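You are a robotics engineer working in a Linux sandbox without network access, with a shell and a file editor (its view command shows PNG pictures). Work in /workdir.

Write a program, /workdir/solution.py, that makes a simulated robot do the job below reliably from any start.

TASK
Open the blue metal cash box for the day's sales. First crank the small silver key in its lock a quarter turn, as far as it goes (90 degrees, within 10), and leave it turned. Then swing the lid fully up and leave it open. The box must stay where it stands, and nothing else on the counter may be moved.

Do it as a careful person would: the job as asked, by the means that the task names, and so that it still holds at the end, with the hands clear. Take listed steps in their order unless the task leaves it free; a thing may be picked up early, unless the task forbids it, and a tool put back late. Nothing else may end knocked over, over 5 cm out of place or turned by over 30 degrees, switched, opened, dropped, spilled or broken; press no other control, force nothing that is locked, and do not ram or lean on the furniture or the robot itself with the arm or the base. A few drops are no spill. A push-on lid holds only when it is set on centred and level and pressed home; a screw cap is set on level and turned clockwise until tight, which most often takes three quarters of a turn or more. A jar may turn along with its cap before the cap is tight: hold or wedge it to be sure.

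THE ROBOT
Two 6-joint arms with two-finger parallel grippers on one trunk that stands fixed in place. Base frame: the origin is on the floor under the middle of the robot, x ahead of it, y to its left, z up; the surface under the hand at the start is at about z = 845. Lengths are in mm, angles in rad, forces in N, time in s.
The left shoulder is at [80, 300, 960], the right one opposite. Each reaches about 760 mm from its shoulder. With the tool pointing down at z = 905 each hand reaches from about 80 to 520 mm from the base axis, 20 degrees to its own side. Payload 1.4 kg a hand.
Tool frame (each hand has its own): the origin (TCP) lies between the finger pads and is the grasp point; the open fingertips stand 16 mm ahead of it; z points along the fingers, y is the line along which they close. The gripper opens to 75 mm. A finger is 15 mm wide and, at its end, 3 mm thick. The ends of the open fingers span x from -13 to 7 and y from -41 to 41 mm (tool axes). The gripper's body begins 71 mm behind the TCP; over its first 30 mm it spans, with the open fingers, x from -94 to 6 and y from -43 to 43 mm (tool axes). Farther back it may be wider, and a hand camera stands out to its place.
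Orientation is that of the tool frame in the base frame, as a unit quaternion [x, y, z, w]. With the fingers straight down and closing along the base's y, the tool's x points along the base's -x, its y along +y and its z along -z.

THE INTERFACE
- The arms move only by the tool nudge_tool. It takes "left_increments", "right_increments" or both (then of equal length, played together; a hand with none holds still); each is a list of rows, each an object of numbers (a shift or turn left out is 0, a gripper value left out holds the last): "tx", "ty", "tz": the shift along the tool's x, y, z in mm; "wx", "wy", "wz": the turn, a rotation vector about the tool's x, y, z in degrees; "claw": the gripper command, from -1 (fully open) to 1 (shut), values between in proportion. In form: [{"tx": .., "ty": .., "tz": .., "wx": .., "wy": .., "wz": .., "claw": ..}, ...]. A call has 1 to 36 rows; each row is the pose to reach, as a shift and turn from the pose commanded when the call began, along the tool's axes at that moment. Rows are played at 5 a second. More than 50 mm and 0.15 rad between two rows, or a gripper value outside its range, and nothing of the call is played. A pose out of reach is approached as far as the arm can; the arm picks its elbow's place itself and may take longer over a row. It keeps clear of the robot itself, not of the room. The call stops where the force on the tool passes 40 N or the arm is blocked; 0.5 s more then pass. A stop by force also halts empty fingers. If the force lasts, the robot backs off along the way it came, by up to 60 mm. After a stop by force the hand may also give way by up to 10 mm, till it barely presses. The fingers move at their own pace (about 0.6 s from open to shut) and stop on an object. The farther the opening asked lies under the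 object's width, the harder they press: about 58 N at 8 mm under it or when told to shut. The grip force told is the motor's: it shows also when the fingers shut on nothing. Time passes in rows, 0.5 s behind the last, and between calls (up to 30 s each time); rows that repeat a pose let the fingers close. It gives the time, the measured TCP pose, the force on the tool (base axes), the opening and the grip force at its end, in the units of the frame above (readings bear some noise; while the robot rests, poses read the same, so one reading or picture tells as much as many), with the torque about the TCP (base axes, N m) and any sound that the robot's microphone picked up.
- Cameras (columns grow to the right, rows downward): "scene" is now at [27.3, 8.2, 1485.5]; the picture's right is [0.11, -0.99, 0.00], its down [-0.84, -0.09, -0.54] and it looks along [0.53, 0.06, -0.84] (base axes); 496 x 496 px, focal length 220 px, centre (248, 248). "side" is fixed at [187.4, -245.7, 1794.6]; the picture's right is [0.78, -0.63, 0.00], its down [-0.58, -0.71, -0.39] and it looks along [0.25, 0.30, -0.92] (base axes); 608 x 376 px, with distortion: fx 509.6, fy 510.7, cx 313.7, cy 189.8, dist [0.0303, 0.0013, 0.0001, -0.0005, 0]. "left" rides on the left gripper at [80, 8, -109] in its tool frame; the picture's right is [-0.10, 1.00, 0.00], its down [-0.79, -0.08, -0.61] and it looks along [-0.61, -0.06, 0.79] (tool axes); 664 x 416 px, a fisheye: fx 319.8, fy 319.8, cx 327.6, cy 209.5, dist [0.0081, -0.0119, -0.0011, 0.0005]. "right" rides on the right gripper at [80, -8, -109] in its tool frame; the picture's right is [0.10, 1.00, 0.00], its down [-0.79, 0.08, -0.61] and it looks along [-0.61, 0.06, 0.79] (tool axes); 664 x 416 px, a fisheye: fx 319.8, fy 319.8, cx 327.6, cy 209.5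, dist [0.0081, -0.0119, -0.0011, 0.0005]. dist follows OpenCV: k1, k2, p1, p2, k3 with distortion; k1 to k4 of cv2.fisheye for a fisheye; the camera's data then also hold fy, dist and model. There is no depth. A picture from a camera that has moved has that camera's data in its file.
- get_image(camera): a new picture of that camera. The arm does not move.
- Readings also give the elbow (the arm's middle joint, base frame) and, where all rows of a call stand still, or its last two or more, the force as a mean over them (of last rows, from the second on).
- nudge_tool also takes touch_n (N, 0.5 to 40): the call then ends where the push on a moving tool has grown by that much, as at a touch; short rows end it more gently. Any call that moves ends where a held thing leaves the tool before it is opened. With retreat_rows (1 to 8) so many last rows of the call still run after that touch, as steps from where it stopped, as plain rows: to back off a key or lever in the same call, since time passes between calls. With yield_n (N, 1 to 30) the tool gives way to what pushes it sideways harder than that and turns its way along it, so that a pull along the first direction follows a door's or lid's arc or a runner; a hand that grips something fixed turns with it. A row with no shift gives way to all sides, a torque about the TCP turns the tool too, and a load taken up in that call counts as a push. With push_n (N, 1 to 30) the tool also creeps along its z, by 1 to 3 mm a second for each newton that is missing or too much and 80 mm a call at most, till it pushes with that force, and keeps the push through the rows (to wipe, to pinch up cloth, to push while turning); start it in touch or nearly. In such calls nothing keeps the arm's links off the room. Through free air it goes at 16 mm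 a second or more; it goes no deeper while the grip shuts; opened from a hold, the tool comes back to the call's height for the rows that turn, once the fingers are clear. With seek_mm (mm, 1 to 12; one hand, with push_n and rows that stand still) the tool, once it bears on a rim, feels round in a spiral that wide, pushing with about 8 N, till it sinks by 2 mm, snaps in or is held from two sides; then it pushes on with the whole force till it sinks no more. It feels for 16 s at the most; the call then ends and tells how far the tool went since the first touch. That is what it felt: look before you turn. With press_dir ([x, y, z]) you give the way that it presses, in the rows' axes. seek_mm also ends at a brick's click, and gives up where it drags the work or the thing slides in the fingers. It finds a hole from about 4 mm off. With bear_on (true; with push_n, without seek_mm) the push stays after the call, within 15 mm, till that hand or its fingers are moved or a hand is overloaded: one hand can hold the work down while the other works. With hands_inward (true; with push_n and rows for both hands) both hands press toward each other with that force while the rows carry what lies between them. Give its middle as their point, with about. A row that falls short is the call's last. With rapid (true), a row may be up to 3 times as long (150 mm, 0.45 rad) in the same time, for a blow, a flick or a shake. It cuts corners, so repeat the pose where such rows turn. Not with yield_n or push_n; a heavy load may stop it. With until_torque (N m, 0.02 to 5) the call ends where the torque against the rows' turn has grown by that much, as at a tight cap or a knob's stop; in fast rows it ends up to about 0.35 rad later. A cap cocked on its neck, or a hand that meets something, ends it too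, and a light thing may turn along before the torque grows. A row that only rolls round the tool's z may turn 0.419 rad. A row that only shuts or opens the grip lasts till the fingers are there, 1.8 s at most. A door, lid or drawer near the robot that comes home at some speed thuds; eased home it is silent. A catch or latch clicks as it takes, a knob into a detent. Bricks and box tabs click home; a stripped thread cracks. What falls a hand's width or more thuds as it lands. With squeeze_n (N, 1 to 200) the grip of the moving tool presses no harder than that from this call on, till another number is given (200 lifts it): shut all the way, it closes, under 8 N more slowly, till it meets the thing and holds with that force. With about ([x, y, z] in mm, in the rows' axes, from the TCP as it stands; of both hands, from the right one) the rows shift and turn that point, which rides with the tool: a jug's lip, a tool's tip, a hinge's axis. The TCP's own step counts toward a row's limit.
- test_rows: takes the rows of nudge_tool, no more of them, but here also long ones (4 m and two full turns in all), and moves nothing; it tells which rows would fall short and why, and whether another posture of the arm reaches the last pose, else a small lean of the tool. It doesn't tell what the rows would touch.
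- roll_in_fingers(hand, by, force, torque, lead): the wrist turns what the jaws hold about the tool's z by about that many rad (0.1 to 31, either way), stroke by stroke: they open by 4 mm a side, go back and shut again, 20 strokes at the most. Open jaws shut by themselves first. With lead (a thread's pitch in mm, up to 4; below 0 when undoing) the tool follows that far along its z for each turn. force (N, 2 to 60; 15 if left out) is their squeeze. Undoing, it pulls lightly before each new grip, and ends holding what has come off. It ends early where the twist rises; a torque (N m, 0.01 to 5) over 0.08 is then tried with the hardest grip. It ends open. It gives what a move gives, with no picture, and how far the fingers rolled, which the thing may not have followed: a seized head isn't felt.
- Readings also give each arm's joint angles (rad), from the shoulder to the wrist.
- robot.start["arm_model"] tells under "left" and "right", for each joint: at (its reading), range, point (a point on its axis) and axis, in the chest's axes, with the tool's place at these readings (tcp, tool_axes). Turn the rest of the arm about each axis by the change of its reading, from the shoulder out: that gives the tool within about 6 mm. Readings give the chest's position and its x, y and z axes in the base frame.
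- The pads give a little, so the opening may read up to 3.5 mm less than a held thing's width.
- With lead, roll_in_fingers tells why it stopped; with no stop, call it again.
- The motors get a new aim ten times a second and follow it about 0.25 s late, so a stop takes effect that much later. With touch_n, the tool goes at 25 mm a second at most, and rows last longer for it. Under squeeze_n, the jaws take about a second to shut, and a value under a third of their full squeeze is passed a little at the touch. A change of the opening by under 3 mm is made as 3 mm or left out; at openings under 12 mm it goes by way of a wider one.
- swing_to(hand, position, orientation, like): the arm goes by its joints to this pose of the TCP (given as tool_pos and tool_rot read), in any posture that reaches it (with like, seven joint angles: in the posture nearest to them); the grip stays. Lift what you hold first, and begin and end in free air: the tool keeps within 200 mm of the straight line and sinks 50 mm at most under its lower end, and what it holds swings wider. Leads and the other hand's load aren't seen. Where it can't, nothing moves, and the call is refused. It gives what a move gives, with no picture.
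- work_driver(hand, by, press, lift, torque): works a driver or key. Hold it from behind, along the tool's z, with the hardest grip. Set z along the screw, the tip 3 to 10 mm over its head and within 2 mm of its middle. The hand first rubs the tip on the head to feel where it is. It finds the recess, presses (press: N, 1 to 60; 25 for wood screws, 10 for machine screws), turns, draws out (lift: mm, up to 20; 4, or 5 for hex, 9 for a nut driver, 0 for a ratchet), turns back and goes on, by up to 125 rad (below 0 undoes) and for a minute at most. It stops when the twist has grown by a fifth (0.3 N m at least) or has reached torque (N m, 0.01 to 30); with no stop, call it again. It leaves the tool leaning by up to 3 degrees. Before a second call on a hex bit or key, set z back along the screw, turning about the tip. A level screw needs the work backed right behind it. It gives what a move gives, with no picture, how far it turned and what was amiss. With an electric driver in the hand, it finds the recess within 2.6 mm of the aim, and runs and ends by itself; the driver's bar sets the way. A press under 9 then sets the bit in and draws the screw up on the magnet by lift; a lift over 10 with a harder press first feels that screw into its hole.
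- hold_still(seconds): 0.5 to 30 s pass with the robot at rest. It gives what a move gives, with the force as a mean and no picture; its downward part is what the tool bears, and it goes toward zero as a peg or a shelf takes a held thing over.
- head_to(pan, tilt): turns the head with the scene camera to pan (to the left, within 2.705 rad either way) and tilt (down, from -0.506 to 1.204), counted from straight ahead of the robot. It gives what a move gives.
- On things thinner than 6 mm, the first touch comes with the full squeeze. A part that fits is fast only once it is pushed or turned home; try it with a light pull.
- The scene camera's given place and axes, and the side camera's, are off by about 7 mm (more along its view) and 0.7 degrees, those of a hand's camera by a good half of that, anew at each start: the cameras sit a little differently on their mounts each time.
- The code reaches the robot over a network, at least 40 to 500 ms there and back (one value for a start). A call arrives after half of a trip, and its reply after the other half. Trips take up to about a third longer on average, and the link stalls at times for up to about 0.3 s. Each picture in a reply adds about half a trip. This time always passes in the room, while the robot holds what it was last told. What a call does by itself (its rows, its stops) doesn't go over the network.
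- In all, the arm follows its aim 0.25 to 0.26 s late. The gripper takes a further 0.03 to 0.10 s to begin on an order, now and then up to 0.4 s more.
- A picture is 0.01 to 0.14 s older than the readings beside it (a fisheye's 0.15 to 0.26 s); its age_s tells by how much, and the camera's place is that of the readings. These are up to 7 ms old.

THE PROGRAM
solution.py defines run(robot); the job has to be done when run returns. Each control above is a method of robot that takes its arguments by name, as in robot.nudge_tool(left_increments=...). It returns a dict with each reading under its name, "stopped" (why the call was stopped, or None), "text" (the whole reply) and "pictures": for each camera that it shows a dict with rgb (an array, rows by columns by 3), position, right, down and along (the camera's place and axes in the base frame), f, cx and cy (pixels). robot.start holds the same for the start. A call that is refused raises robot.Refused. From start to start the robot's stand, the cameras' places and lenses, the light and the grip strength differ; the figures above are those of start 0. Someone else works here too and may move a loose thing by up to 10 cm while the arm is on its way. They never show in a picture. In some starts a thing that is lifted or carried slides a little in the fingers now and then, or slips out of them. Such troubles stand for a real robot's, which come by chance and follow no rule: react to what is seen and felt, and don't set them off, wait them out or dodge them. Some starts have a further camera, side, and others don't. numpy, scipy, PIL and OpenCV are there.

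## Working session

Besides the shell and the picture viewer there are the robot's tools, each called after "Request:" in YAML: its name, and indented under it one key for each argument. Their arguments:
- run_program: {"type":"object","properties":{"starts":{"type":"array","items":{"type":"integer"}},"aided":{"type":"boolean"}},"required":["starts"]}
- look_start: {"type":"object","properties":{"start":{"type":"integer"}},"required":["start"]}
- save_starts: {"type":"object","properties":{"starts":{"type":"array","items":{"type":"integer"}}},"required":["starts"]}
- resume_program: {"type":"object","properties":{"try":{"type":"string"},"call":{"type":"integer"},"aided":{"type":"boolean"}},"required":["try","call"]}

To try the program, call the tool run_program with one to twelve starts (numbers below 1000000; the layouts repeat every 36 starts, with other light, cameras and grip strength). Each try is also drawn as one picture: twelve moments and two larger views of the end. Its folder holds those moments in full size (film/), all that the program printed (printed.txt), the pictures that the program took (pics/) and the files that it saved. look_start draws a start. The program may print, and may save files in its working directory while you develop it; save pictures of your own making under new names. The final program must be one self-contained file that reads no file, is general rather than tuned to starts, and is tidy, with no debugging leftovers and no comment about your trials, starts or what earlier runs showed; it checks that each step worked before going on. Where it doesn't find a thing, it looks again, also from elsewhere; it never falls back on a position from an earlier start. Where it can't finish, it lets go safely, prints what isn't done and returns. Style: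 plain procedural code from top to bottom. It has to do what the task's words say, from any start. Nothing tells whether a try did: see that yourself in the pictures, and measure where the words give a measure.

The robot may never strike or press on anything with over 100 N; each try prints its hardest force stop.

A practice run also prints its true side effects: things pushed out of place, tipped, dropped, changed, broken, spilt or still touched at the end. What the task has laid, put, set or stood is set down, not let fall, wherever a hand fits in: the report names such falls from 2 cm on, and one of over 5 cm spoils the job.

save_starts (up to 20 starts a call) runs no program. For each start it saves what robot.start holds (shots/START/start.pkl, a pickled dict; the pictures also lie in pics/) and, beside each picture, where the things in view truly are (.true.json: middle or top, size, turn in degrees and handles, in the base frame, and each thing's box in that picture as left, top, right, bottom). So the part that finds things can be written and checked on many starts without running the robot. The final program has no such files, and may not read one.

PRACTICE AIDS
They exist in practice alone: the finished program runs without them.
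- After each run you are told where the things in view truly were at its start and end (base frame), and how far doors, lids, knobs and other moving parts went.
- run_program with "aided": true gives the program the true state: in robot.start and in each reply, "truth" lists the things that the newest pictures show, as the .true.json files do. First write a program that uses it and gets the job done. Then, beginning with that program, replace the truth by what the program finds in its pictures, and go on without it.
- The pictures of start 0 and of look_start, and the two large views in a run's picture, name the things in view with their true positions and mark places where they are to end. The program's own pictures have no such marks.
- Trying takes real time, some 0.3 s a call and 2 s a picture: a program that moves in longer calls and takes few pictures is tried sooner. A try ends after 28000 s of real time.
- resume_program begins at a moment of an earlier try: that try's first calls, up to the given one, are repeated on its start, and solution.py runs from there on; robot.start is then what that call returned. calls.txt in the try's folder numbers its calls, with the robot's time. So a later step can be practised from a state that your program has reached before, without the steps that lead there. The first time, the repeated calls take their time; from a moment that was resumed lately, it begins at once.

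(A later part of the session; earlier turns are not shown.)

View /workdir/z.png

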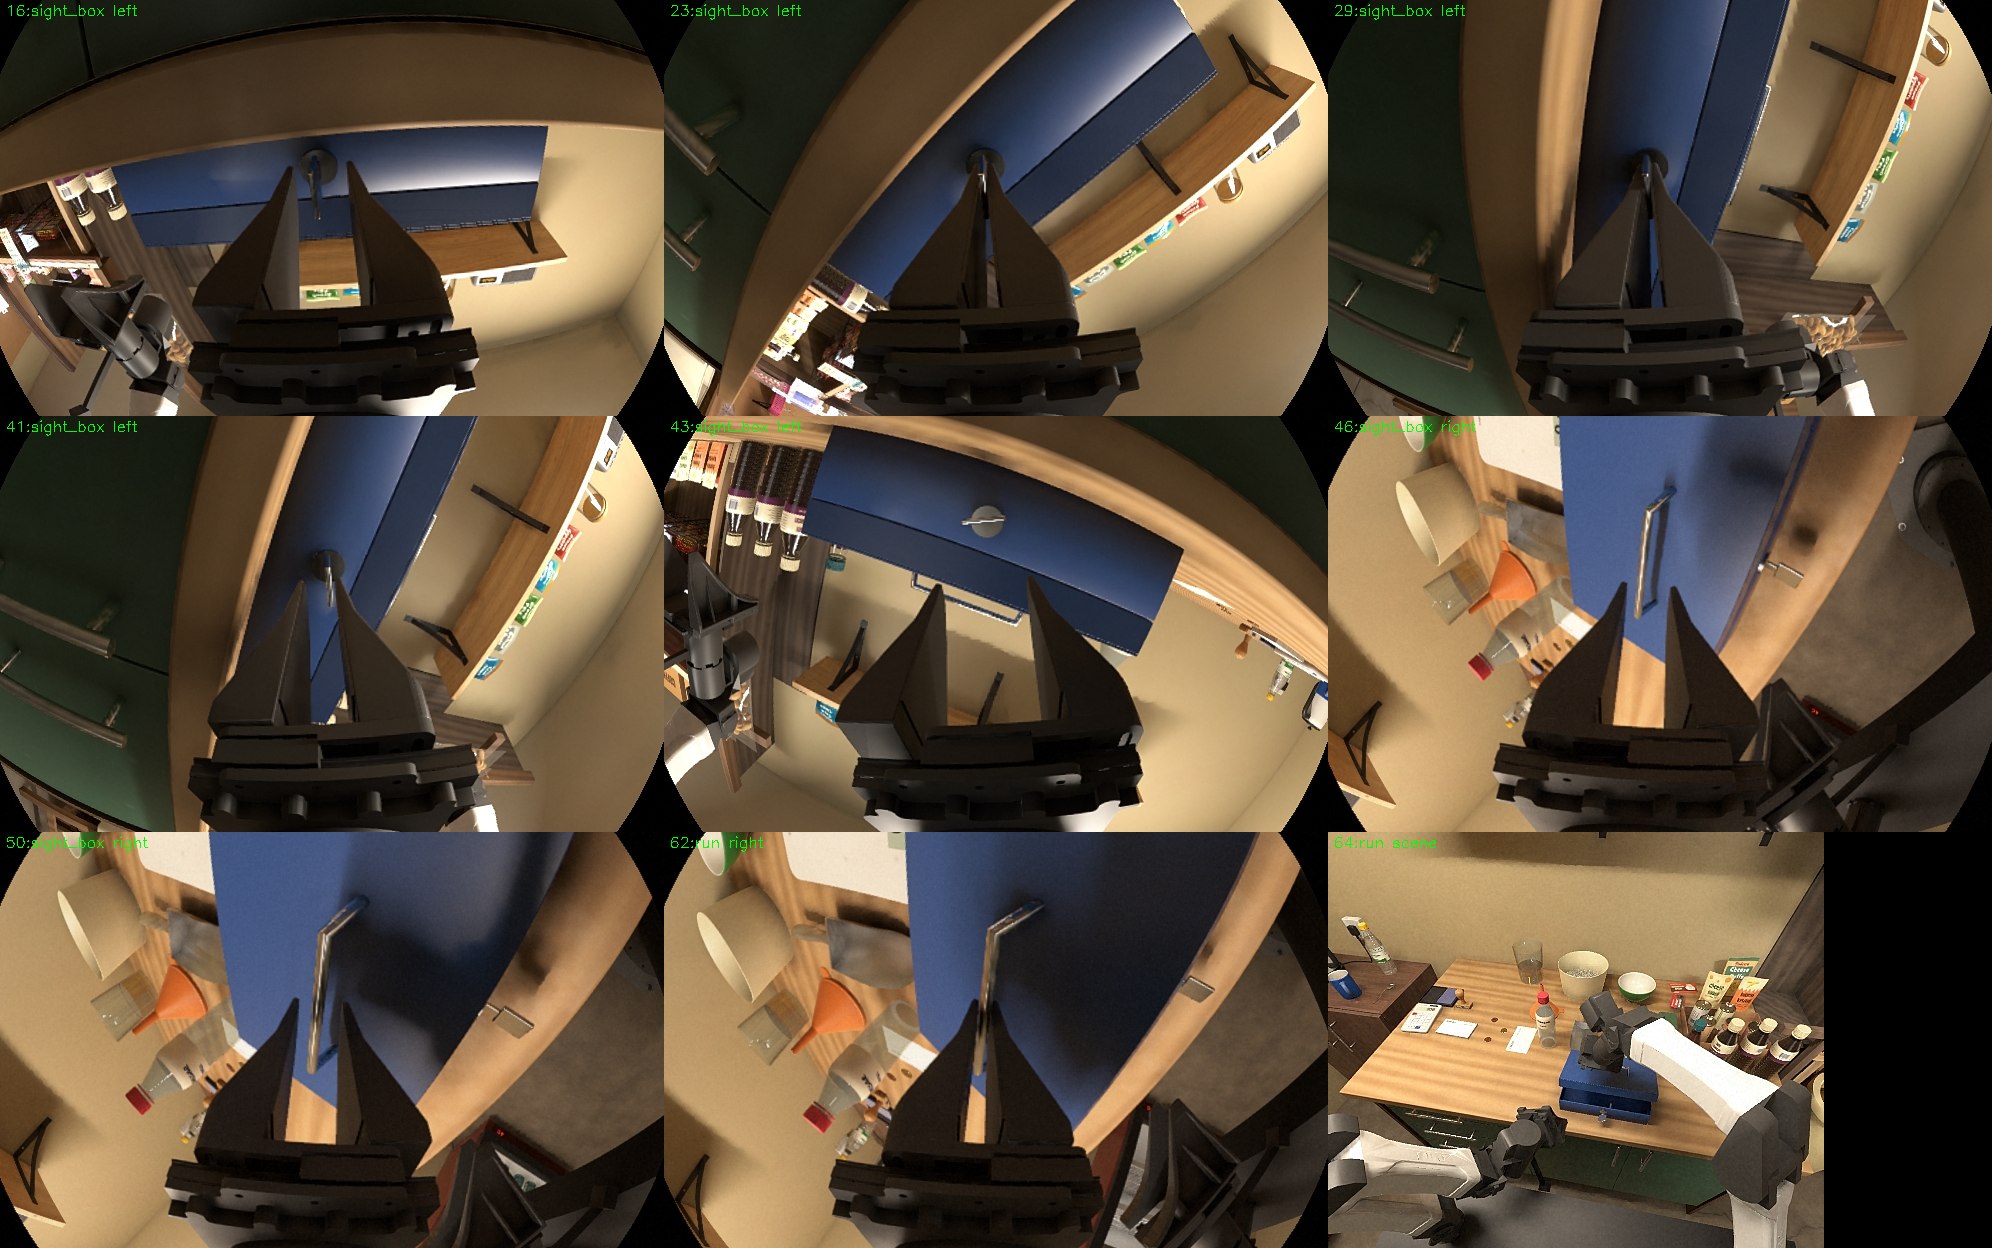

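```bash
cd /workdir; ls; cat vis.py
```

```text
arm.py
body.py
dev.py
head.py
job.py
lib.py
m_scene0.png
m_side0.png
mont.py
pics
runs
shots
show.py
solution.py
start0
summ.py
t.py
t2.py
tl.py
vis.py
z.png
z.py
import cv2
import numpy as np
from scipy.ndimage import map_coordinates
from scipy.optimize import least_squares
from scipy.spatial.transform import Rotation

COUNTER_Z = 845.0
# The box's frame: origin under its middle, x away from the lock, y to the left, z up (mm).
HALF_DEPTH, HALF_WIDTH, SEAM_Z, TOP_Z = 80.0, 125.0, 53.5, 80.0
LOCK, LOCK_RADIUS = np.array([-81.0, 0.0, 35.0]), 7.5
HINGE = np.array([83.0, 0.0, 53.0])
BAR = np.array([-20.0, 0.0, 103.0])
FINGERTIP = np.array([6.5, 1.7, 15.5])


def frame(pos=(0, 0, 0), turn=(0, 0, 0)):
    """A pose as a 4 x 4 matrix, from a position and a rotation vector in degrees."""
    pose = np.eye(4)
    pose[:3, :3] = Rotation.from_rotvec(turn, degrees=True).as_matrix()
    pose[:3, 3] = pos
    return pose


def about(point, turn):
    return frame(point, turn) @ frame(-np.asarray(point, float))


def turn_of(pose):
    return Rotation.from_matrix(pose[:3, :3]).as_rotvec(degrees=True)


def place(pose, points):
    return np.asarray(points, float) @ pose[:3, :3].T + pose[:3, 3]


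def camera_pose(pic):
    pose = frame(pic["position"])
    pose[:3, :3] = Rotation.from_matrix(np.array([pic["right"], pic["down"], pic["along"]]).T).as_matrix()
    return pose


def pixels(pic, points):
    """Where points, given in the camera's axes, lie in the picture."""
    x, y, z = np.atleast_2d(points).T
    r = np.maximum(np.hypot(x, y), 1e-9)
    if pic.get("model") == "fisheye":
        a, k = np.arctan2(r, z), pic["dist"]
        scale = a * (1 + k[0] * a**2 + k[1] * a**4 + k[2] * a**6 + k[3] * a**8) / r
    else:
        scale = 1 / np.maximum(z, 1.0)
    return np.c_[pic["cx"] + pic["f"] * x * scale, pic["cy"] + pic.get("fy", pic["f"]) * y * scale]


def blueness(pic):
    rgb = cv2.GaussianBlur(pic["rgb"].astype(np.float32), (0, 0), 0.7) + 6
    return np.log(rgb[..., 2] / rgb[..., 0])


def sample(image, uv):
    return map_coordinates(image, [uv[..., 1], uv[..., 0]], order=1, mode="nearest")


def outline(low, high, eye, spacing=6.0):
    """Points on a block's outline as seen from eye, with each one's edge direction and outward direction."""
    bounds, found = np.array([low, high], float), []
    for along in range(3):
        a, b = (along + 1) % 3, (along + 2) % 3
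        for i in (0, 1):
            for j in (0, 1):
                if ((eye[a] - bounds[i, a]) * (i - 0.5) > 0) == ((eye[b] - bounds[j, b]) * (j - 0.5) > 0):
                    continue
                for s in np.arange(low[along] + spacing / 2, high[along], spacing):
                    row = np.zeros((3, 3))
                    row[0, [along, a, b]] = s, bounds[i, a], bounds[j, b]
                    row[1, along] = 1
                    row[2, [a, b]] = i - 0.5, j - 0.5
                    found.append(row)
    return np.array(found)


def lock_rim():
    """The lock's rim in the same form; the blue lies outside it, and the key hides its top and bottom."""
    angles = np.radians(np.r_[-50:51:10, 130:231:10])
    out = np.c_[0 * angles, np.cos(angles), np.sin(angles)]
    return np.stack([LOCK + LOCK_RADIUS * out, np.cross([1, 0, 0], out), -out], axis=1)


def edge_normals(pic, view, edges):
    uv = pixels(pic, place(view, edges[:, 0]))
    tangent = pixels(pic, place(view, edges[:, 0] + edges[:, 1])) - uv
    normal = tangent[:, ::-1] * [1, -1] / np.linalg.norm(tangent, axis=1, keepdims=True)
    outward = pixels(pic, place(view, edges[:, 0] + edges[:, 2])) - uv
    return uv, normal * np.sign((normal * outward).sum(1, keepdims=True))


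def find_edges(pic, blue, hidden, uv, normal, reach):
    """Looks along each normal for the step from blue to not blue; gives its place and whether it counts."""
    steps = np.arange(-reach - 3, reach + 3.1, 0.5)
    line = uv[:, None] + steps[None, :, None] * normal[:, None]
    level = sample(blue, line)
    drop = np.minimum(level[:, :-12] - level[:, 12:], level[:, 2:-10] - level[:, 10:-2])
    drop[sample(hidden, line[:, 6:-6]) > 0] = 0
    best = np.argmax(drop * (1 - 0.3 * (steps[6:-6] / reach) ** 2), axis=1)
    rows = np.arange(len(uv))
    near = line[rows, best + 6][:, None] + np.arange(-3, 3.1, 0.25)[None, :, None] * normal[:, None]
    colour = np.stack([sample(pic["rgb"][..., c].astype(np.float32), near) for c in range(3)], axis=-1)
    slope = np.linalg.norm(colour[:, 4:] - colour[:, :-4], axis=-1) ** 4 + 1e-9
    spot = (near[:, 2:-2] * slope[..., None]).sum(1) / slope.sum(1)[:, None]
    return spot, (drop[rows, best] > 0.25) & (sample(hidden, uv) == 0)


def find_tip(pic, guess):
    """The apex of the dark finger that rises into a window round guess, or None."""
    u0, v0 = int(guess[0]) - 34, int(guess[1]) - 30
    window = pic["rgb"][v0:v0 + 66, u0:u0 + 68].astype(np.float32).max(axis=2)
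    window = cv2.resize(cv2.GaussianBlur(window, (0, 0), 0.6), None, fx=4, fy=4, interpolation=cv2.INTER_CUBIC)
    dark, light = np.percentile(window[-40:], 8), np.median(window[:120])
    count, labels, stats, _ = cv2.connectedComponentsWithStats((window < (dark + light) / 2).astype(np.uint8))
    if count < 2 or light < 1.4 * dark:
        return None
    rows, cols = np.nonzero(labels == 1 + np.argmax(stats[1:, cv2.CC_STAT_AREA]))
    end = rows < rows.min() + 14
    if rows.min() < 4 or rows.max() < len(window) - 2 or np.ptp(cols[end]) > 48:
        return None
    return np.array([u0 + (cols[end].mean() + 0.5) / 4 - 0.5, v0 + rows.min() / 4 - 0.5])


def fit_box(pic, box, hidden, pivot, spread, reaches):
    """Fits the shut box's outline to a picture, starting at the pose box, which may be off by spread
    (mm along, degrees about its axes). Gives the pose and the share of the outline that was found."""
    blue, to_camera, change = blueness(pic), np.linalg.inv(camera_pose(pic)), np.zeros(6)
    height, width = blue.shape

    def moved(d):
        return box @ frame(d[:3]) @ about(pivot, d[3:])

    for reach in reaches:
        view = to_camera @ moved(change)
        eye = np.linalg.inv(view)[:3, 3]
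        edges = outline([-HALF_DEPTH, -HALF_WIDTH, 0], [HALF_DEPTH, HALF_WIDTH, TOP_Z], eye)
        if eye[2] < 10:
            edges = edges[edges[:, 0, 2] > 22]
        if reach <= 8 and np.linalg.norm(eye - LOCK) < 260 and eye[0] < LOCK[0] - 60:
            edges = np.concatenate([edges, lock_rim()])
        uv, normal = edge_normals(pic, view, edges)
        seen = (uv > 4).all(1) & (uv < [width - 5, height - 5]).all(1) & (sample(hidden, uv) == 0)
        if seen.sum() < 20:
            return box, 0.0
        edges, normal = edges[seen], normal[seen]
        spot, found = find_edges(pic, blue, hidden, uv[seen], normal, reach)
        scale = max(0.5, reach / 6)

        def misses(d):
            return ((pixels(pic, place(to_camera @ moved(d), edges[:, 0])) - spot) * normal).sum(1)

        def cost(d):
            miss = misses(d)[found] / scale
            return np.r_[0.5 * miss / (1 + miss**2 / 4) ** 0.4, d / spread]

        change = least_squares(cost, change, x_scale=spread, max_nfev=15).x
    return moved(change), float(np.mean(found & (np.abs(misses(change)) < 1.5)))


def hand_mask(pic, tool, opening):
    """The part of a hand camera's picture that the hand itself and the lens's rim cover."""
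    height, width = pic["rgb"].shape[:2]
    mask, view = np.ones((height, width), np.uint8), np.linalg.inv(camera_pose(pic)) @ tool
    cv2.circle(mask, (int(pic["cx"]), int(pic["cy"])), int(pic["f"]), 0, -1)
    blocks = [[(x, y, z) for x in (-94, 6) for y in (-43, 0, 43) for z in (-71, -100)]]
    for side in (-1, 1):
        corners = [(7, 0, 16), (7, 3.5, 16), (-13, 0, 16), (-13, 3.5, 16), (0, 0, -66), (0, 34, -66), (-84, 0, -66), (-84, 34, -66)]
        blocks.append([(x, side * (opening / 2 + y), z) for x, y, z in corners])
    for block in blocks:
        cv2.fillConvexPoly(mask, cv2.convexHull(pixels(pic, place(view, block)).round().astype(np.int32)), 1)
    return cv2.dilate(mask, np.ones((9, 9), np.uint8))


def locate_box(pic):
    """The box's pose on the counter from a picture of the head's camera, or None."""
    count, labels, stats, _ = cv2.connectedComponentsWithStats((blueness(pic) > 0.25).astype(np.uint8))
    eye = camera_pose(pic)
    for label in 1 + np.argsort(-stats[1:, cv2.CC_STAT_AREA])[:4]:
        rows, cols = np.nonzero(labels == label)
        rays = np.c_[(cols - pic["cx"]) / pic["f"], (rows - pic["cy"]) / pic["f"], np.ones(len(rows))] @ eye[:3, :3].T
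        if len(rays) < 200 or rays[:, 2].max() > -0.2:
            continue
        spots = (eye[:3, 3] + rays * (COUNTER_Z + 0.6 * TOP_Z - eye[2, 3]) / rays[:, 2:])[:, :2]
        middle, _, angle = cv2.minAreaRect(spots.astype(np.float32))
        guess = frame([*middle, COUNTER_Z], [0, 0, (angle + 45) % 90 - 45])
        box, share = fit_box(pic, guess, np.zeros(labels.shape, np.uint8), (0, 0, 0), np.array([40, 40, 0.5, 0.1, 0.1, 15]), (10, 6, 3, 2))
        if share > 0.6:
            return box
    return None
```

```bash
cd /workdir; cat arm.py; echo ------------; cat job.py; echo ------------; cat dev.py; echo -----; cat lib.py; echo ----; cat tl.py; echo ----; cat mont.py; cat show.py
```

```text
def read_pose(rig, hand):
    pose = frame(rig["now"][hand + "_tool_pos"])
    pose[:3, :3] = Rotation.from_quat(rig["now"][hand + "_tool_rot"]).as_matrix()
    return pose


def in_box(rig, hand, pose):
    """A pose as the arm reads it, turned into the true pose in the box's frame."""
    pose = np.linalg.inv(rig["box"]) @ pose
    error = rig["error"][hand]
    pose[:3, :3] = error[:3, :3] @ pose[:3, :3]
    pose[:3, 3] += error[:3, 3]
    return pose


def as_read(rig, hand, pose):
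    """The reading at which the hand truly has this pose in the box's frame."""
    pose, error = pose.copy(), rig["error"][hand]
    pose[:3, :3] = error[:3, :3].T @ pose[:3, :3]
    pose[:3, 3] -= error[:3, 3]
    return rig["box"] @ pose


def true_pose(rig, hand):
    return in_box(rig, hand, read_pose(rig, hand))


def forward(model, joints):
    pose = np.eye(4)
    for point, axis, angle, rest in zip(model["point"], model["axis"], joints, model["at"]):
        pose = pose @ about(point, np.degrees(angle - rest) * np.array(axis))
    tool = frame(model["tcp"])
    tool[:3, :3] = np.array(model["tool_axes"]).T
    return pose @ tool


def within_reach(rig, hand, goals):
    """For each goal the nearest pose that the joints allow; the tool leans before it leaves its place or roll."""
    model = rig["robot"].start["arm_model"][hand]
    limits = np.array(model["range"])
    free = limits[:, 0] < limits[:, 1]
    low, high = limits[free, 0] + 0.08, limits[free, 1] - 0.08
    joints, chest, poses = np.array(rig["now"][hand + "_joint angles"]), frame(rig["now"]["chest position"]), []
    for goal in goals:
        def cost(values):
            joints[free] = values
            gap = np.linalg.inv(goal) @ chest @ forward(model, joints)
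            return np.r_[gap[:3, 3], turn_of(gap) * [0.2, 0.2, 1.0]]

        joints[free] = least_squares(cost, np.clip(joints[free], low + 1e-3, high - 1e-3), bounds=(low, high), ftol=1e-3, xtol=1e-4, max_nfev=20).x
        poses.append(chest @ forward(model, joints))
    return poses


def between(start, goal, step, turn_step):
    turn = turn_of(goal @ np.linalg.inv(start))
    shift = goal[:3, 3] - start[:3, 3]
    count = int(np.ceil(max(np.linalg.norm(shift) / step, np.linalg.norm(turn) / turn_step, 1e-3)))
    return [frame(shift * k / count) @ about(start[:3, 3], turn * k / count) @ start for k in range(1, count + 1)]


def move(rig, hand, goals, opening=None, step=30.0, turn_step=7.0, rest=0, **options):
    """Leads the hand through poses (as read), in rows of at most step mm. False if the robot stopped it."""
    path = [rig["aim"][hand]]
    for goal in goals:
        path += between(path[-1], goal, step, turn_step)
    path = path[1:] + [path[-1]] * rest
    for first in range(0, len(path), 36):
        rows = []
        for pose in path[first:first + 36]:
            change = np.linalg.inv(rig["aim"][hand]) @ pose
            rows.append(dict(zip(("tx", "ty", "tz", "wx", "wy", "wz"), np.r_[change[:3, 3], turn_of(change)].tolist())))
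            if opening is not None:
                rows[-1]["claw"] = 1 - 2 * opening / 75.0
        rig["now"] = rig["robot"].nudge_tool(**{hand + "_increments": rows}, **options)
        rig["aim"][hand] = read_pose(rig, hand) if rig["now"]["stopped"] else pose
        if rig["now"]["stopped"]:
            return False
    return True


def go(rig, hand, goals, **options):
    """Like move, for true poses in the box's frame."""
    return move(rig, hand, within_reach(rig, hand, [as_read(rig, hand, goal) for goal in goals]), **options)


def set_grip(rig, hand, opening, **options):
    move(rig, hand, [rig["aim"][hand]], opening, rest=1, **options)
    return rig["now"][hand + "_opening"]


def hand_picture(rig, hand):
    pic = dict(rig["robot"].get_image(camera=hand)["pictures"][hand])
    pic["position"] = place(camera_pose(pic), rig["mount"][hand])
    return pic


def calibrate_camera(rig, hand):
    """Finds from the fingertips how far the hand's camera sits off its given place."""
    pic = hand_picture(rig, hand)
    across = rig["now"][hand + "_opening"] / 2 + FINGERTIP[1]
    tips = place(np.linalg.inv(camera_pose(pic)) @ read_pose(rig, hand), [[FINGERTIP[0], side * across, FINGERTIP[2]] for side in (-1, 1)])
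    seen = [find_tip(pic, guess) for guess in pixels(pic, tips)]
    if any(tip is None for tip in seen):
        return False
    fit = least_squares(lambda d: np.r_[(pixels(pic, tips - d) - seen).ravel() / 0.4, d / 4], np.zeros(3))
    if np.abs(fit.fun).max() > 4:
        return False
    rig["mount"][hand] = rig["mount"][hand] + fit.x
    return True


def sight_box(rig, hand, rough=False):
    """Takes a picture with the hand's camera and learns from the shut box where the hand truly is."""
    pic, read, believed = hand_picture(rig, hand), read_pose(rig, hand), true_pose(rig, hand)
    spread, reaches = ([25, 25, 25, 6, 6, 6], (60, 40, 25, 12, 6, 3)) if rough else ([6, 6, 6, 2, 1.5, 2], (24, 12, 6, 3))
    hidden = hand_mask(pic, read, rig["now"][hand + "_opening"])
    box, share = fit_box(pic, read @ np.linalg.inv(believed), hidden, believed[:3, 3], np.array(spread, float), reaches)
    if share < 0.55:
        return False
    true, nominal = np.linalg.inv(box) @ read, np.linalg.inv(rig["box"]) @ read
    rig["error"][hand] = frame(true[:3, 3] - nominal[:3, 3], turn_of(true @ np.linalg.inv(nominal)))
    return True


def trim(rig, hand, goal, gain=1.0):
    """Shifts the command by what the hand still lacks of a true pose."""
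    wanted, read, aim = within_reach(rig, hand, [as_read(rig, hand, goal)])[0], read_pose(rig, hand), rig["aim"][hand]
    shift, turn = gain * (wanted[:3, 3] - read[:3, 3]), gain * turn_of(wanted @ np.linalg.inv(read))
    return move(rig, hand, [frame(shift) @ about(aim[:3, 3], turn) @ aim], step=8, rest=1)


def facing(pos, pitch):
    """A tool pose that points at the box, pitch degrees downward, with the fingers closing sideways."""
    return frame(pos, [0, 90 + pitch, 0])


def new_rig(robot):
    rig = {"robot": robot, "now": robot.start, "box": None}
    hands = ("left", "right")
    rig["aim"] = {hand: read_pose(rig, hand) for hand in hands}
    rig["error"] = {hand: np.eye(4) for hand in hands}
    rig["mount"] = {hand: np.zeros(3) for hand in hands}
    return rig
------------


def at_bar(lid, pitch, back=0.0, heading=15.0):
    p, g = np.radians([pitch, heading])
    z = np.array([np.cos(p) * np.cos(g), np.sin(g), -np.sin(p) * np.cos(g)])
    y = -np.array([np.sin(p), 0, np.cos(p)])
    pose = frame(place(about(HINGE, [0, lid, 0]), BAR) - (5 + back) * z)
    pose[:3, :3] = np.c_[np.cross(y, z), y, z]
    return pose


def run(robot):
    rig = new_rig(robot)
    rig["box"] = locate_box(robot.start["pictures"]["scene"])
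    for hand in ("left", "right"):
        move(rig, hand, [frame([-10, 0, 110]) @ rig["aim"][hand]], rest=1)
        say(calibrate_camera(rig, hand), rig["mount"][hand])
    h = "left"
    go(rig, h, [facing([-150, 150, 155], 60), facing([-150, 0, 135], 50)], rest=1)
    sight_box(rig, h, True)
    go(rig, h, [facing([-145, 0, 75], 25)], opening=24, rest=1)
    sight_box(rig, h)
    go(rig, h, [facing([-138, 0, 36], 6)], rest=1)
    sight_box(rig, h)
    go(rig, h, [facing([-106, 0, 36], 6)], step=10, rest=1)
    sight_box(rig, h)
    for _ in range(2):
        trim(rig, h, facing([-106, 0, 36], 6), 0.8)
        sight_box(rig, h)
    set_grip(rig, h, 0, squeeze_n=30)
    sight_box(rig, h)
    held = true_pose(rig, h)
    for a in (20, 40, 60, 80, 90, 100):
        go(rig, h, [about(LOCK, [a - 10, 0, 0]) @ held, about(LOCK, [a, 0, 0]) @ held][a > 80:], turn_step=5, rest=1)
        sight_box(rig, h)
        peek(rig)
    go(rig, h, [about(LOCK, [90, 0, 0]) @ held], turn_step=5, rest=1)
    set_grip(rig, h, 14)
    sight_box(rig, h)
    go(rig, h, [frame([-32, 0, 0]) @ about(LOCK, [90, 0, 0]) @ held], step=10, rest=1)
    sight_box(rig, h)
    go(rig, h, [frame([-35, 0, 20]) @ about(LOCK, [45, 0, 0]) @ held, facing([-145, 0, 80], 25)], opening=40, rest=1)
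    sight_box(rig, h)
    go(rig, h, [facing([-160, 150, 120], 25)], rest=1)
    h = "right"
    go(rig, h, [frame([0, -100, 40]) @ at_bar(0, 55, 70), at_bar(0, 55, 70)], opening=20, rest=1)
    sight_box(rig, h, True)
    go(rig, h, [at_bar(0, 55, 25)], step=15, rest=1)
    sight_box(rig, h)
    go(rig, h, [at_bar(0, 55)], step=10, rest=1)
    sight_box(rig, h)
    set_grip(rig, h, 0, squeeze_n=25)
    sight_box(rig, h)
    for a in (10, 20, 30):
        go(rig, h, [at_bar(a - 5, 55 + a / 6), at_bar(a, 55 + a / 6)], step=10, rest=1)
        peek(rig, "right", "left", "scene")
    set_grip(rig, h, 20)
    go(rig, h, [at_bar(30, 60, 30)], step=10, rest=4)
    peek(rig, "right", "left", "scene")
------------


import pickle, copy, sys, traceback
np.set_printoptions(precision=1, suppress=True, linewidth=200)
LOG, TXT, RIG = [], [], []
def say(*a): TXT.append(' '.join(str(x) for x in a))
_new_rig, _run, _move, _sight = new_rig, run, move, sight_box
def new_rig(robot):
    RIG.append(_new_rig(robot)); return RIG[-1]
def truth_now(r):
    t = r.get('truth')
    if t is None: return ''
    t = {x['name']: x for x in (t['things'] if isinstance(t, dict) else t)}
    return ' '.join(f"{k[9:] or 'box'}={t[k].get('now', t[k]['centre'])}" for k in ['cash box key', 'cash box lid', 'cash box'] if k in t)
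def move(rig, hand, goals, *a, **k):
    ok = _move(rig, hand, goals, *a, **k); r = rig['now']; f = sys._getframe(1); names = []
    while f and f.f_code.co_name != 'run': names.append(f.f_code.co_name); f = f.f_back
    gap = rig['aim'][hand][:3, 3] - read_pose(rig, hand)[:3, 3]
    true = true_pose(rig, hand)[:3, 3] if rig['box'] is not None else ''
    say(f"#{r['_n']} {r['clock']} {'<'.join(names[:3])} {hand[0]} true", true, 'lag', gap, turn_of(rig['aim'][hand] @ np.linalg.inv(read_pose(rig, hand))), 'F', np.array(r[hand + '_ft_force']), 'T', r[hand + '_wrist_torque'], 'o', r[hand + '_opening'], r[hand + '_grasp_force'], 'q', np.degrees(r[hand + '_joint angles'])[[0, 1, 3, 4, 5, 6]].round().astype(int), r['stopped'] or '', *[l for l in r['text'].split('\n') if 'sound' in l or 'hear' in l or 'short' in l])
    return ok
def sight_box(rig, hand, *a, **k):
    ok = _sight(rig, hand, *a, **k); T = true_pose(rig, hand); e = rig['error'][hand]
    LOG[-1][2]['after'] = {n: copy.deepcopy(rig[n]) for n in ['box', 'error', 'mount']}
    say('   sight', hand[0], ok, 'true', T[:3, 3], 'z', np.degrees(np.arcsin(T[:3, 2][1:])), 'roll', np.degrees(np.arctan2(T[2, 1], T[1, 1])).round(1), 'err', e[:3, 3], turn_of(e), truth_now(LOG[-1][1]))
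    return ok
class Proxy:
    def __init__(s, robot): s._r = robot; s.start = robot.start; s.Refused = robot.Refused; s.n = 0
    def __getattr__(s, name):
        def call(**k):
            r = dict(getattr(s._r, name)(**k)); s.n += 1; r['_n'] = s.n
            st = {n: copy.deepcopy(RIG[-1][n]) for n in ['box', 'error', 'mount', 'aim']} if RIG else {}
            LOG.append((f'{s.n}:{sys._getframe(2).f_code.co_name}', r, dict(st, call=name, args=k))); return r
        return call
def peek(rig, *cams):
    for c in cams or ['scene']:
        r = rig['robot'].get_image(camera=c)
    say('   peek', truth_now(r))
def run(robot):
    try: _run(Proxy(robot))
    except Exception:
        say(traceback.format_exc()); raise
    finally:
        open('log.txt', 'w').write('\n'.join(TXT) + '\n'); pickle.dump(LOG, open('log.pkl', 'wb')); pickle.dump(robot.start, open('start.pkl', 'wb'))
-----
import pickle, json, numpy as np, cv2
from scipy.spatial.transform import Rotation as Rot
from scipy.optimize import least_squares
from PIL import Image
from mont import mont
def load(s): return pickle.load(open(f'shots/{s}/start.pkl','rb'))
def camR(p): return np.array([p['right'],p['down'],p['along']],float).T
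def project(p,X):
    X=np.atleast_2d(X); c=(X-np.array(p['position']))@camR(p)
    m=p.get('model'); fy=p.get('fy',p['f'])
    if m=='fisheye':
        r=np.hypot(c[:,0],c[:,1]); th=np.arctan2(r,c[:,2]); k=p['dist']
        td=th*(1+k[0]*th**2+k[1]*th**4+k[2]*th**6+k[3]*th**8)
        x=c[:,0]/r*td; y=c[:,1]/r*td
    else:
        x=c[:,0]/c[:,2]; y=c[:,1]/c[:,2]
        if m=='radial':
            k1,k2,p1,p2,k3=p['dist']; r2=x*x+y*y; g=1+k1*r2+k2*r2*r2+k3*r2**3
            x,y=x*g+2*p1*x*y+p2*(r2+2*x*x), y*g+p1*(r2+2*y*y)+2*p2*x*y
    return np.c_[p['cx']+p['f']*x,p['cy']+fy*y]
def ray(p,uv):
    uv=np.atleast_2d(np.array(uv,float)); x=(uv[:,0]-p['cx'])/p['f']; y=(uv[:,1]-p['cy'])/p.get('fy',p['f'])
    m=p.get('model')
    if m=='fisheye':
        td=np.hypot(x,y)+1e-12; th=td.copy(); k=p['dist']
        for _ in range(10): th=td/(1+k[0]*th**2+k[1]*th**4+k[2]*th**6+k[3]*th**8)
        d=np.c_[x/td*np.sin(th),y/td*np.sin(th),np.cos(th)]
    else:
        if m=='radial':
            q=cv2.undistortPoints(np.c_[x,y].reshape(-1,1,2),np.eye(3),np.array(p['dist'],float)).reshape(-1,2); x,y=q.T
        d=np.c_[x,y,np.ones_like(x)]
    d=d@camR(p).T
    return d/np.linalg.norm(d,axis=1)[:,None]
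def onz(p,uv,z):
    d=ray(p,uv); o=np.array(p['position']); return o+d*((z-o[2])/d[:,2])[:,None]
def ortho(p,z,x0=100,x1=800,y0=-500,y1=500,s=1.0):
    xs=np.arange(x1,x0,-s); ys=np.arange(y1,y0,-s); X,Y=np.meshgrid(xs,ys,indexing='ij')
    uv=project(p,np.c_[X.ravel(),Y.ravel(),np.full(X.size,z)]).reshape(*X.shape,2).astype(np.float32)
    return cv2.remap(p['rgb'],uv[...,0],uv[...,1],cv2.INTER_CUBIC)
def fk(m,q,chest=np.array([0,0,960.])):
    R=np.eye(3); t=np.zeros(3); pts=[]
    for i in range(7):
        a=np.array(m['axis'][i],float); p=np.array(m['point'][i],float)
        pts.append(R@p+t+chest)
        if not a.any(): continue
        r=Rot.from_rotvec(a/np.linalg.norm(a)*(q[i]-m['at'][i])).as_matrix()
        t=t+R@(p-r@p); R=R@r
    return R@np.array(m['tcp'])+t+chest, R@np.array(m['tool_axes']).T, np.array(pts)
def ik(m,P,R,q0=None):
    idx=[0,1,3,4,5,6]; rg=np.array(m['range'])[idx]
    q0=np.array(m['at'] if q0 is None else q0,float)
    def res(x):
        q=np.zeros(7); q[idx]=x; p,r,_=fk(m,q)
        return np.r_[p-P,200*Rot.from_matrix(r@R.T).as_rotvec()]
    s=least_squares(res,np.clip(q0[idx],rg[:,0]+1e-3,rg[:,1]-1e-3),bounds=(rg[:,0],rg[:,1]))
    q=np.zeros(7); q[idx]=s.x
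    return q,np.linalg.norm(s.fun)
def logpics(folder):
    L=pickle.load(open(folder+'/log.pkl','rb')); out=[]; last=None
    for tag,r,c in L:
        if 'left_tool_pos' in r: last=r
        for n,p in r.get('pictures',{}).items(): out.append((tag,n,p,last))
    return out
----
from lib import load, mont, pickle, logpics, json, fk, ik
from vis import *
np.set_printoptions(precision=1,suppress=True,linewidth=170)
def tool(r,h): 
    T=frame(r[h+'_tool_pos']); T[:3,:3]=Rotation.from_quat(r[h+'_tool_rot']).as_matrix(); return T
def truth(s):
    for c in ['scene','side']:
        for t in json.load(open(f'shots/{s%36}/pics/000_{c}.true.json'))['things']:
            if t['name']=='cash box': return np.array(t['centre'][:2]+[845.])
TIP=np.array([6.5,1.7,15.5])
def calib(p,r,h):
    M=np.linalg.inv(camera_pose(p))@tool(r,h); o=r[h+'_opening']
    X=np.array([[TIP[0],sg*(o/2+TIP[1]),TIP[2]] for sg in [-1,1]])
    uv=[find_tip(p,g) for g in pixels(p,place(M,X))]
    s=least_squares(lambda d:np.r_[(pixels(p,place(M,X)-d)-uv).ravel()/0.4,d/4],np.zeros(3))
    return s.x
def FK(m,q):
    p,R,_=fk(m,q); T=np.eye(4); T[:3,:3]=R; T[:3,3]=p; return T
def draw(p,box):
    im=p['rgb'].copy()
    view=np.linalg.inv(camera_pose(p))@box; eye=np.linalg.inv(view)[:3,3]
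    X=np.r_[outline([-80,-125,0],[80,125,80],eye)[:,0],lock_rim()[:,0],[BAR+[0,y,0] for y in range(-48,49,8)],[[-111,0,24],[-111,0,46]]]
    for u in pixels(p,place(view,X)): cv2.circle(im,tuple((u*16).astype(int)),12,(0,255,0),-1,cv2.LINE_AA,4)
    return im
----
import pickle, numpy as np, cv2, sys
from PIL import Image
def mont(ims, cols, fn):
    h=max(i.shape[0] for i in ims); w=max(i.shape[1] for i in ims)
    rows=(len(ims)+cols-1)//cols
    M=np.zeros((rows*h,cols*w,3),np.uint8)
    for k,i in enumerate(ims):
        M[(k//cols)*h:(k//cols)*h+i.shape[0],(k%cols)*w:(k%cols)*w+i.shape[1]]=i
    Image.fromarray(M).save(fn)
if __name__=='__main__':
    D=[pickle.load(open(f'shots/{s}/start.pkl','rb')) for s in range(36)]
    mont([d['pictures']['scene']['rgb'] for d in D[:12]],4,'m_scene0.png')
    mont([d['pictures']['side']['rgb'] for d in D[:12]],3,'m_side0.png')
    for d in D: print({c:(p['rgb'].shape[:2],p['f'],p.get('model')) for c,p in d['pictures'].items()}, d['pictures']['scene']['position'], d['pictures']['side']['position'])
import sys
from lib import *
L=pickle.load(open(sys.argv[1]+'/log.pkl','rb'))
ims=[]
for tag,r,c in L:
    for n,p in r.get('pictures',{}).items():
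        im=p['rgb'].copy(); cv2.putText(im,tag+' '+n,(5,15),0,0.5,(0,255,0)); ims.append(im)
mont(ims,3,'z.png')
```

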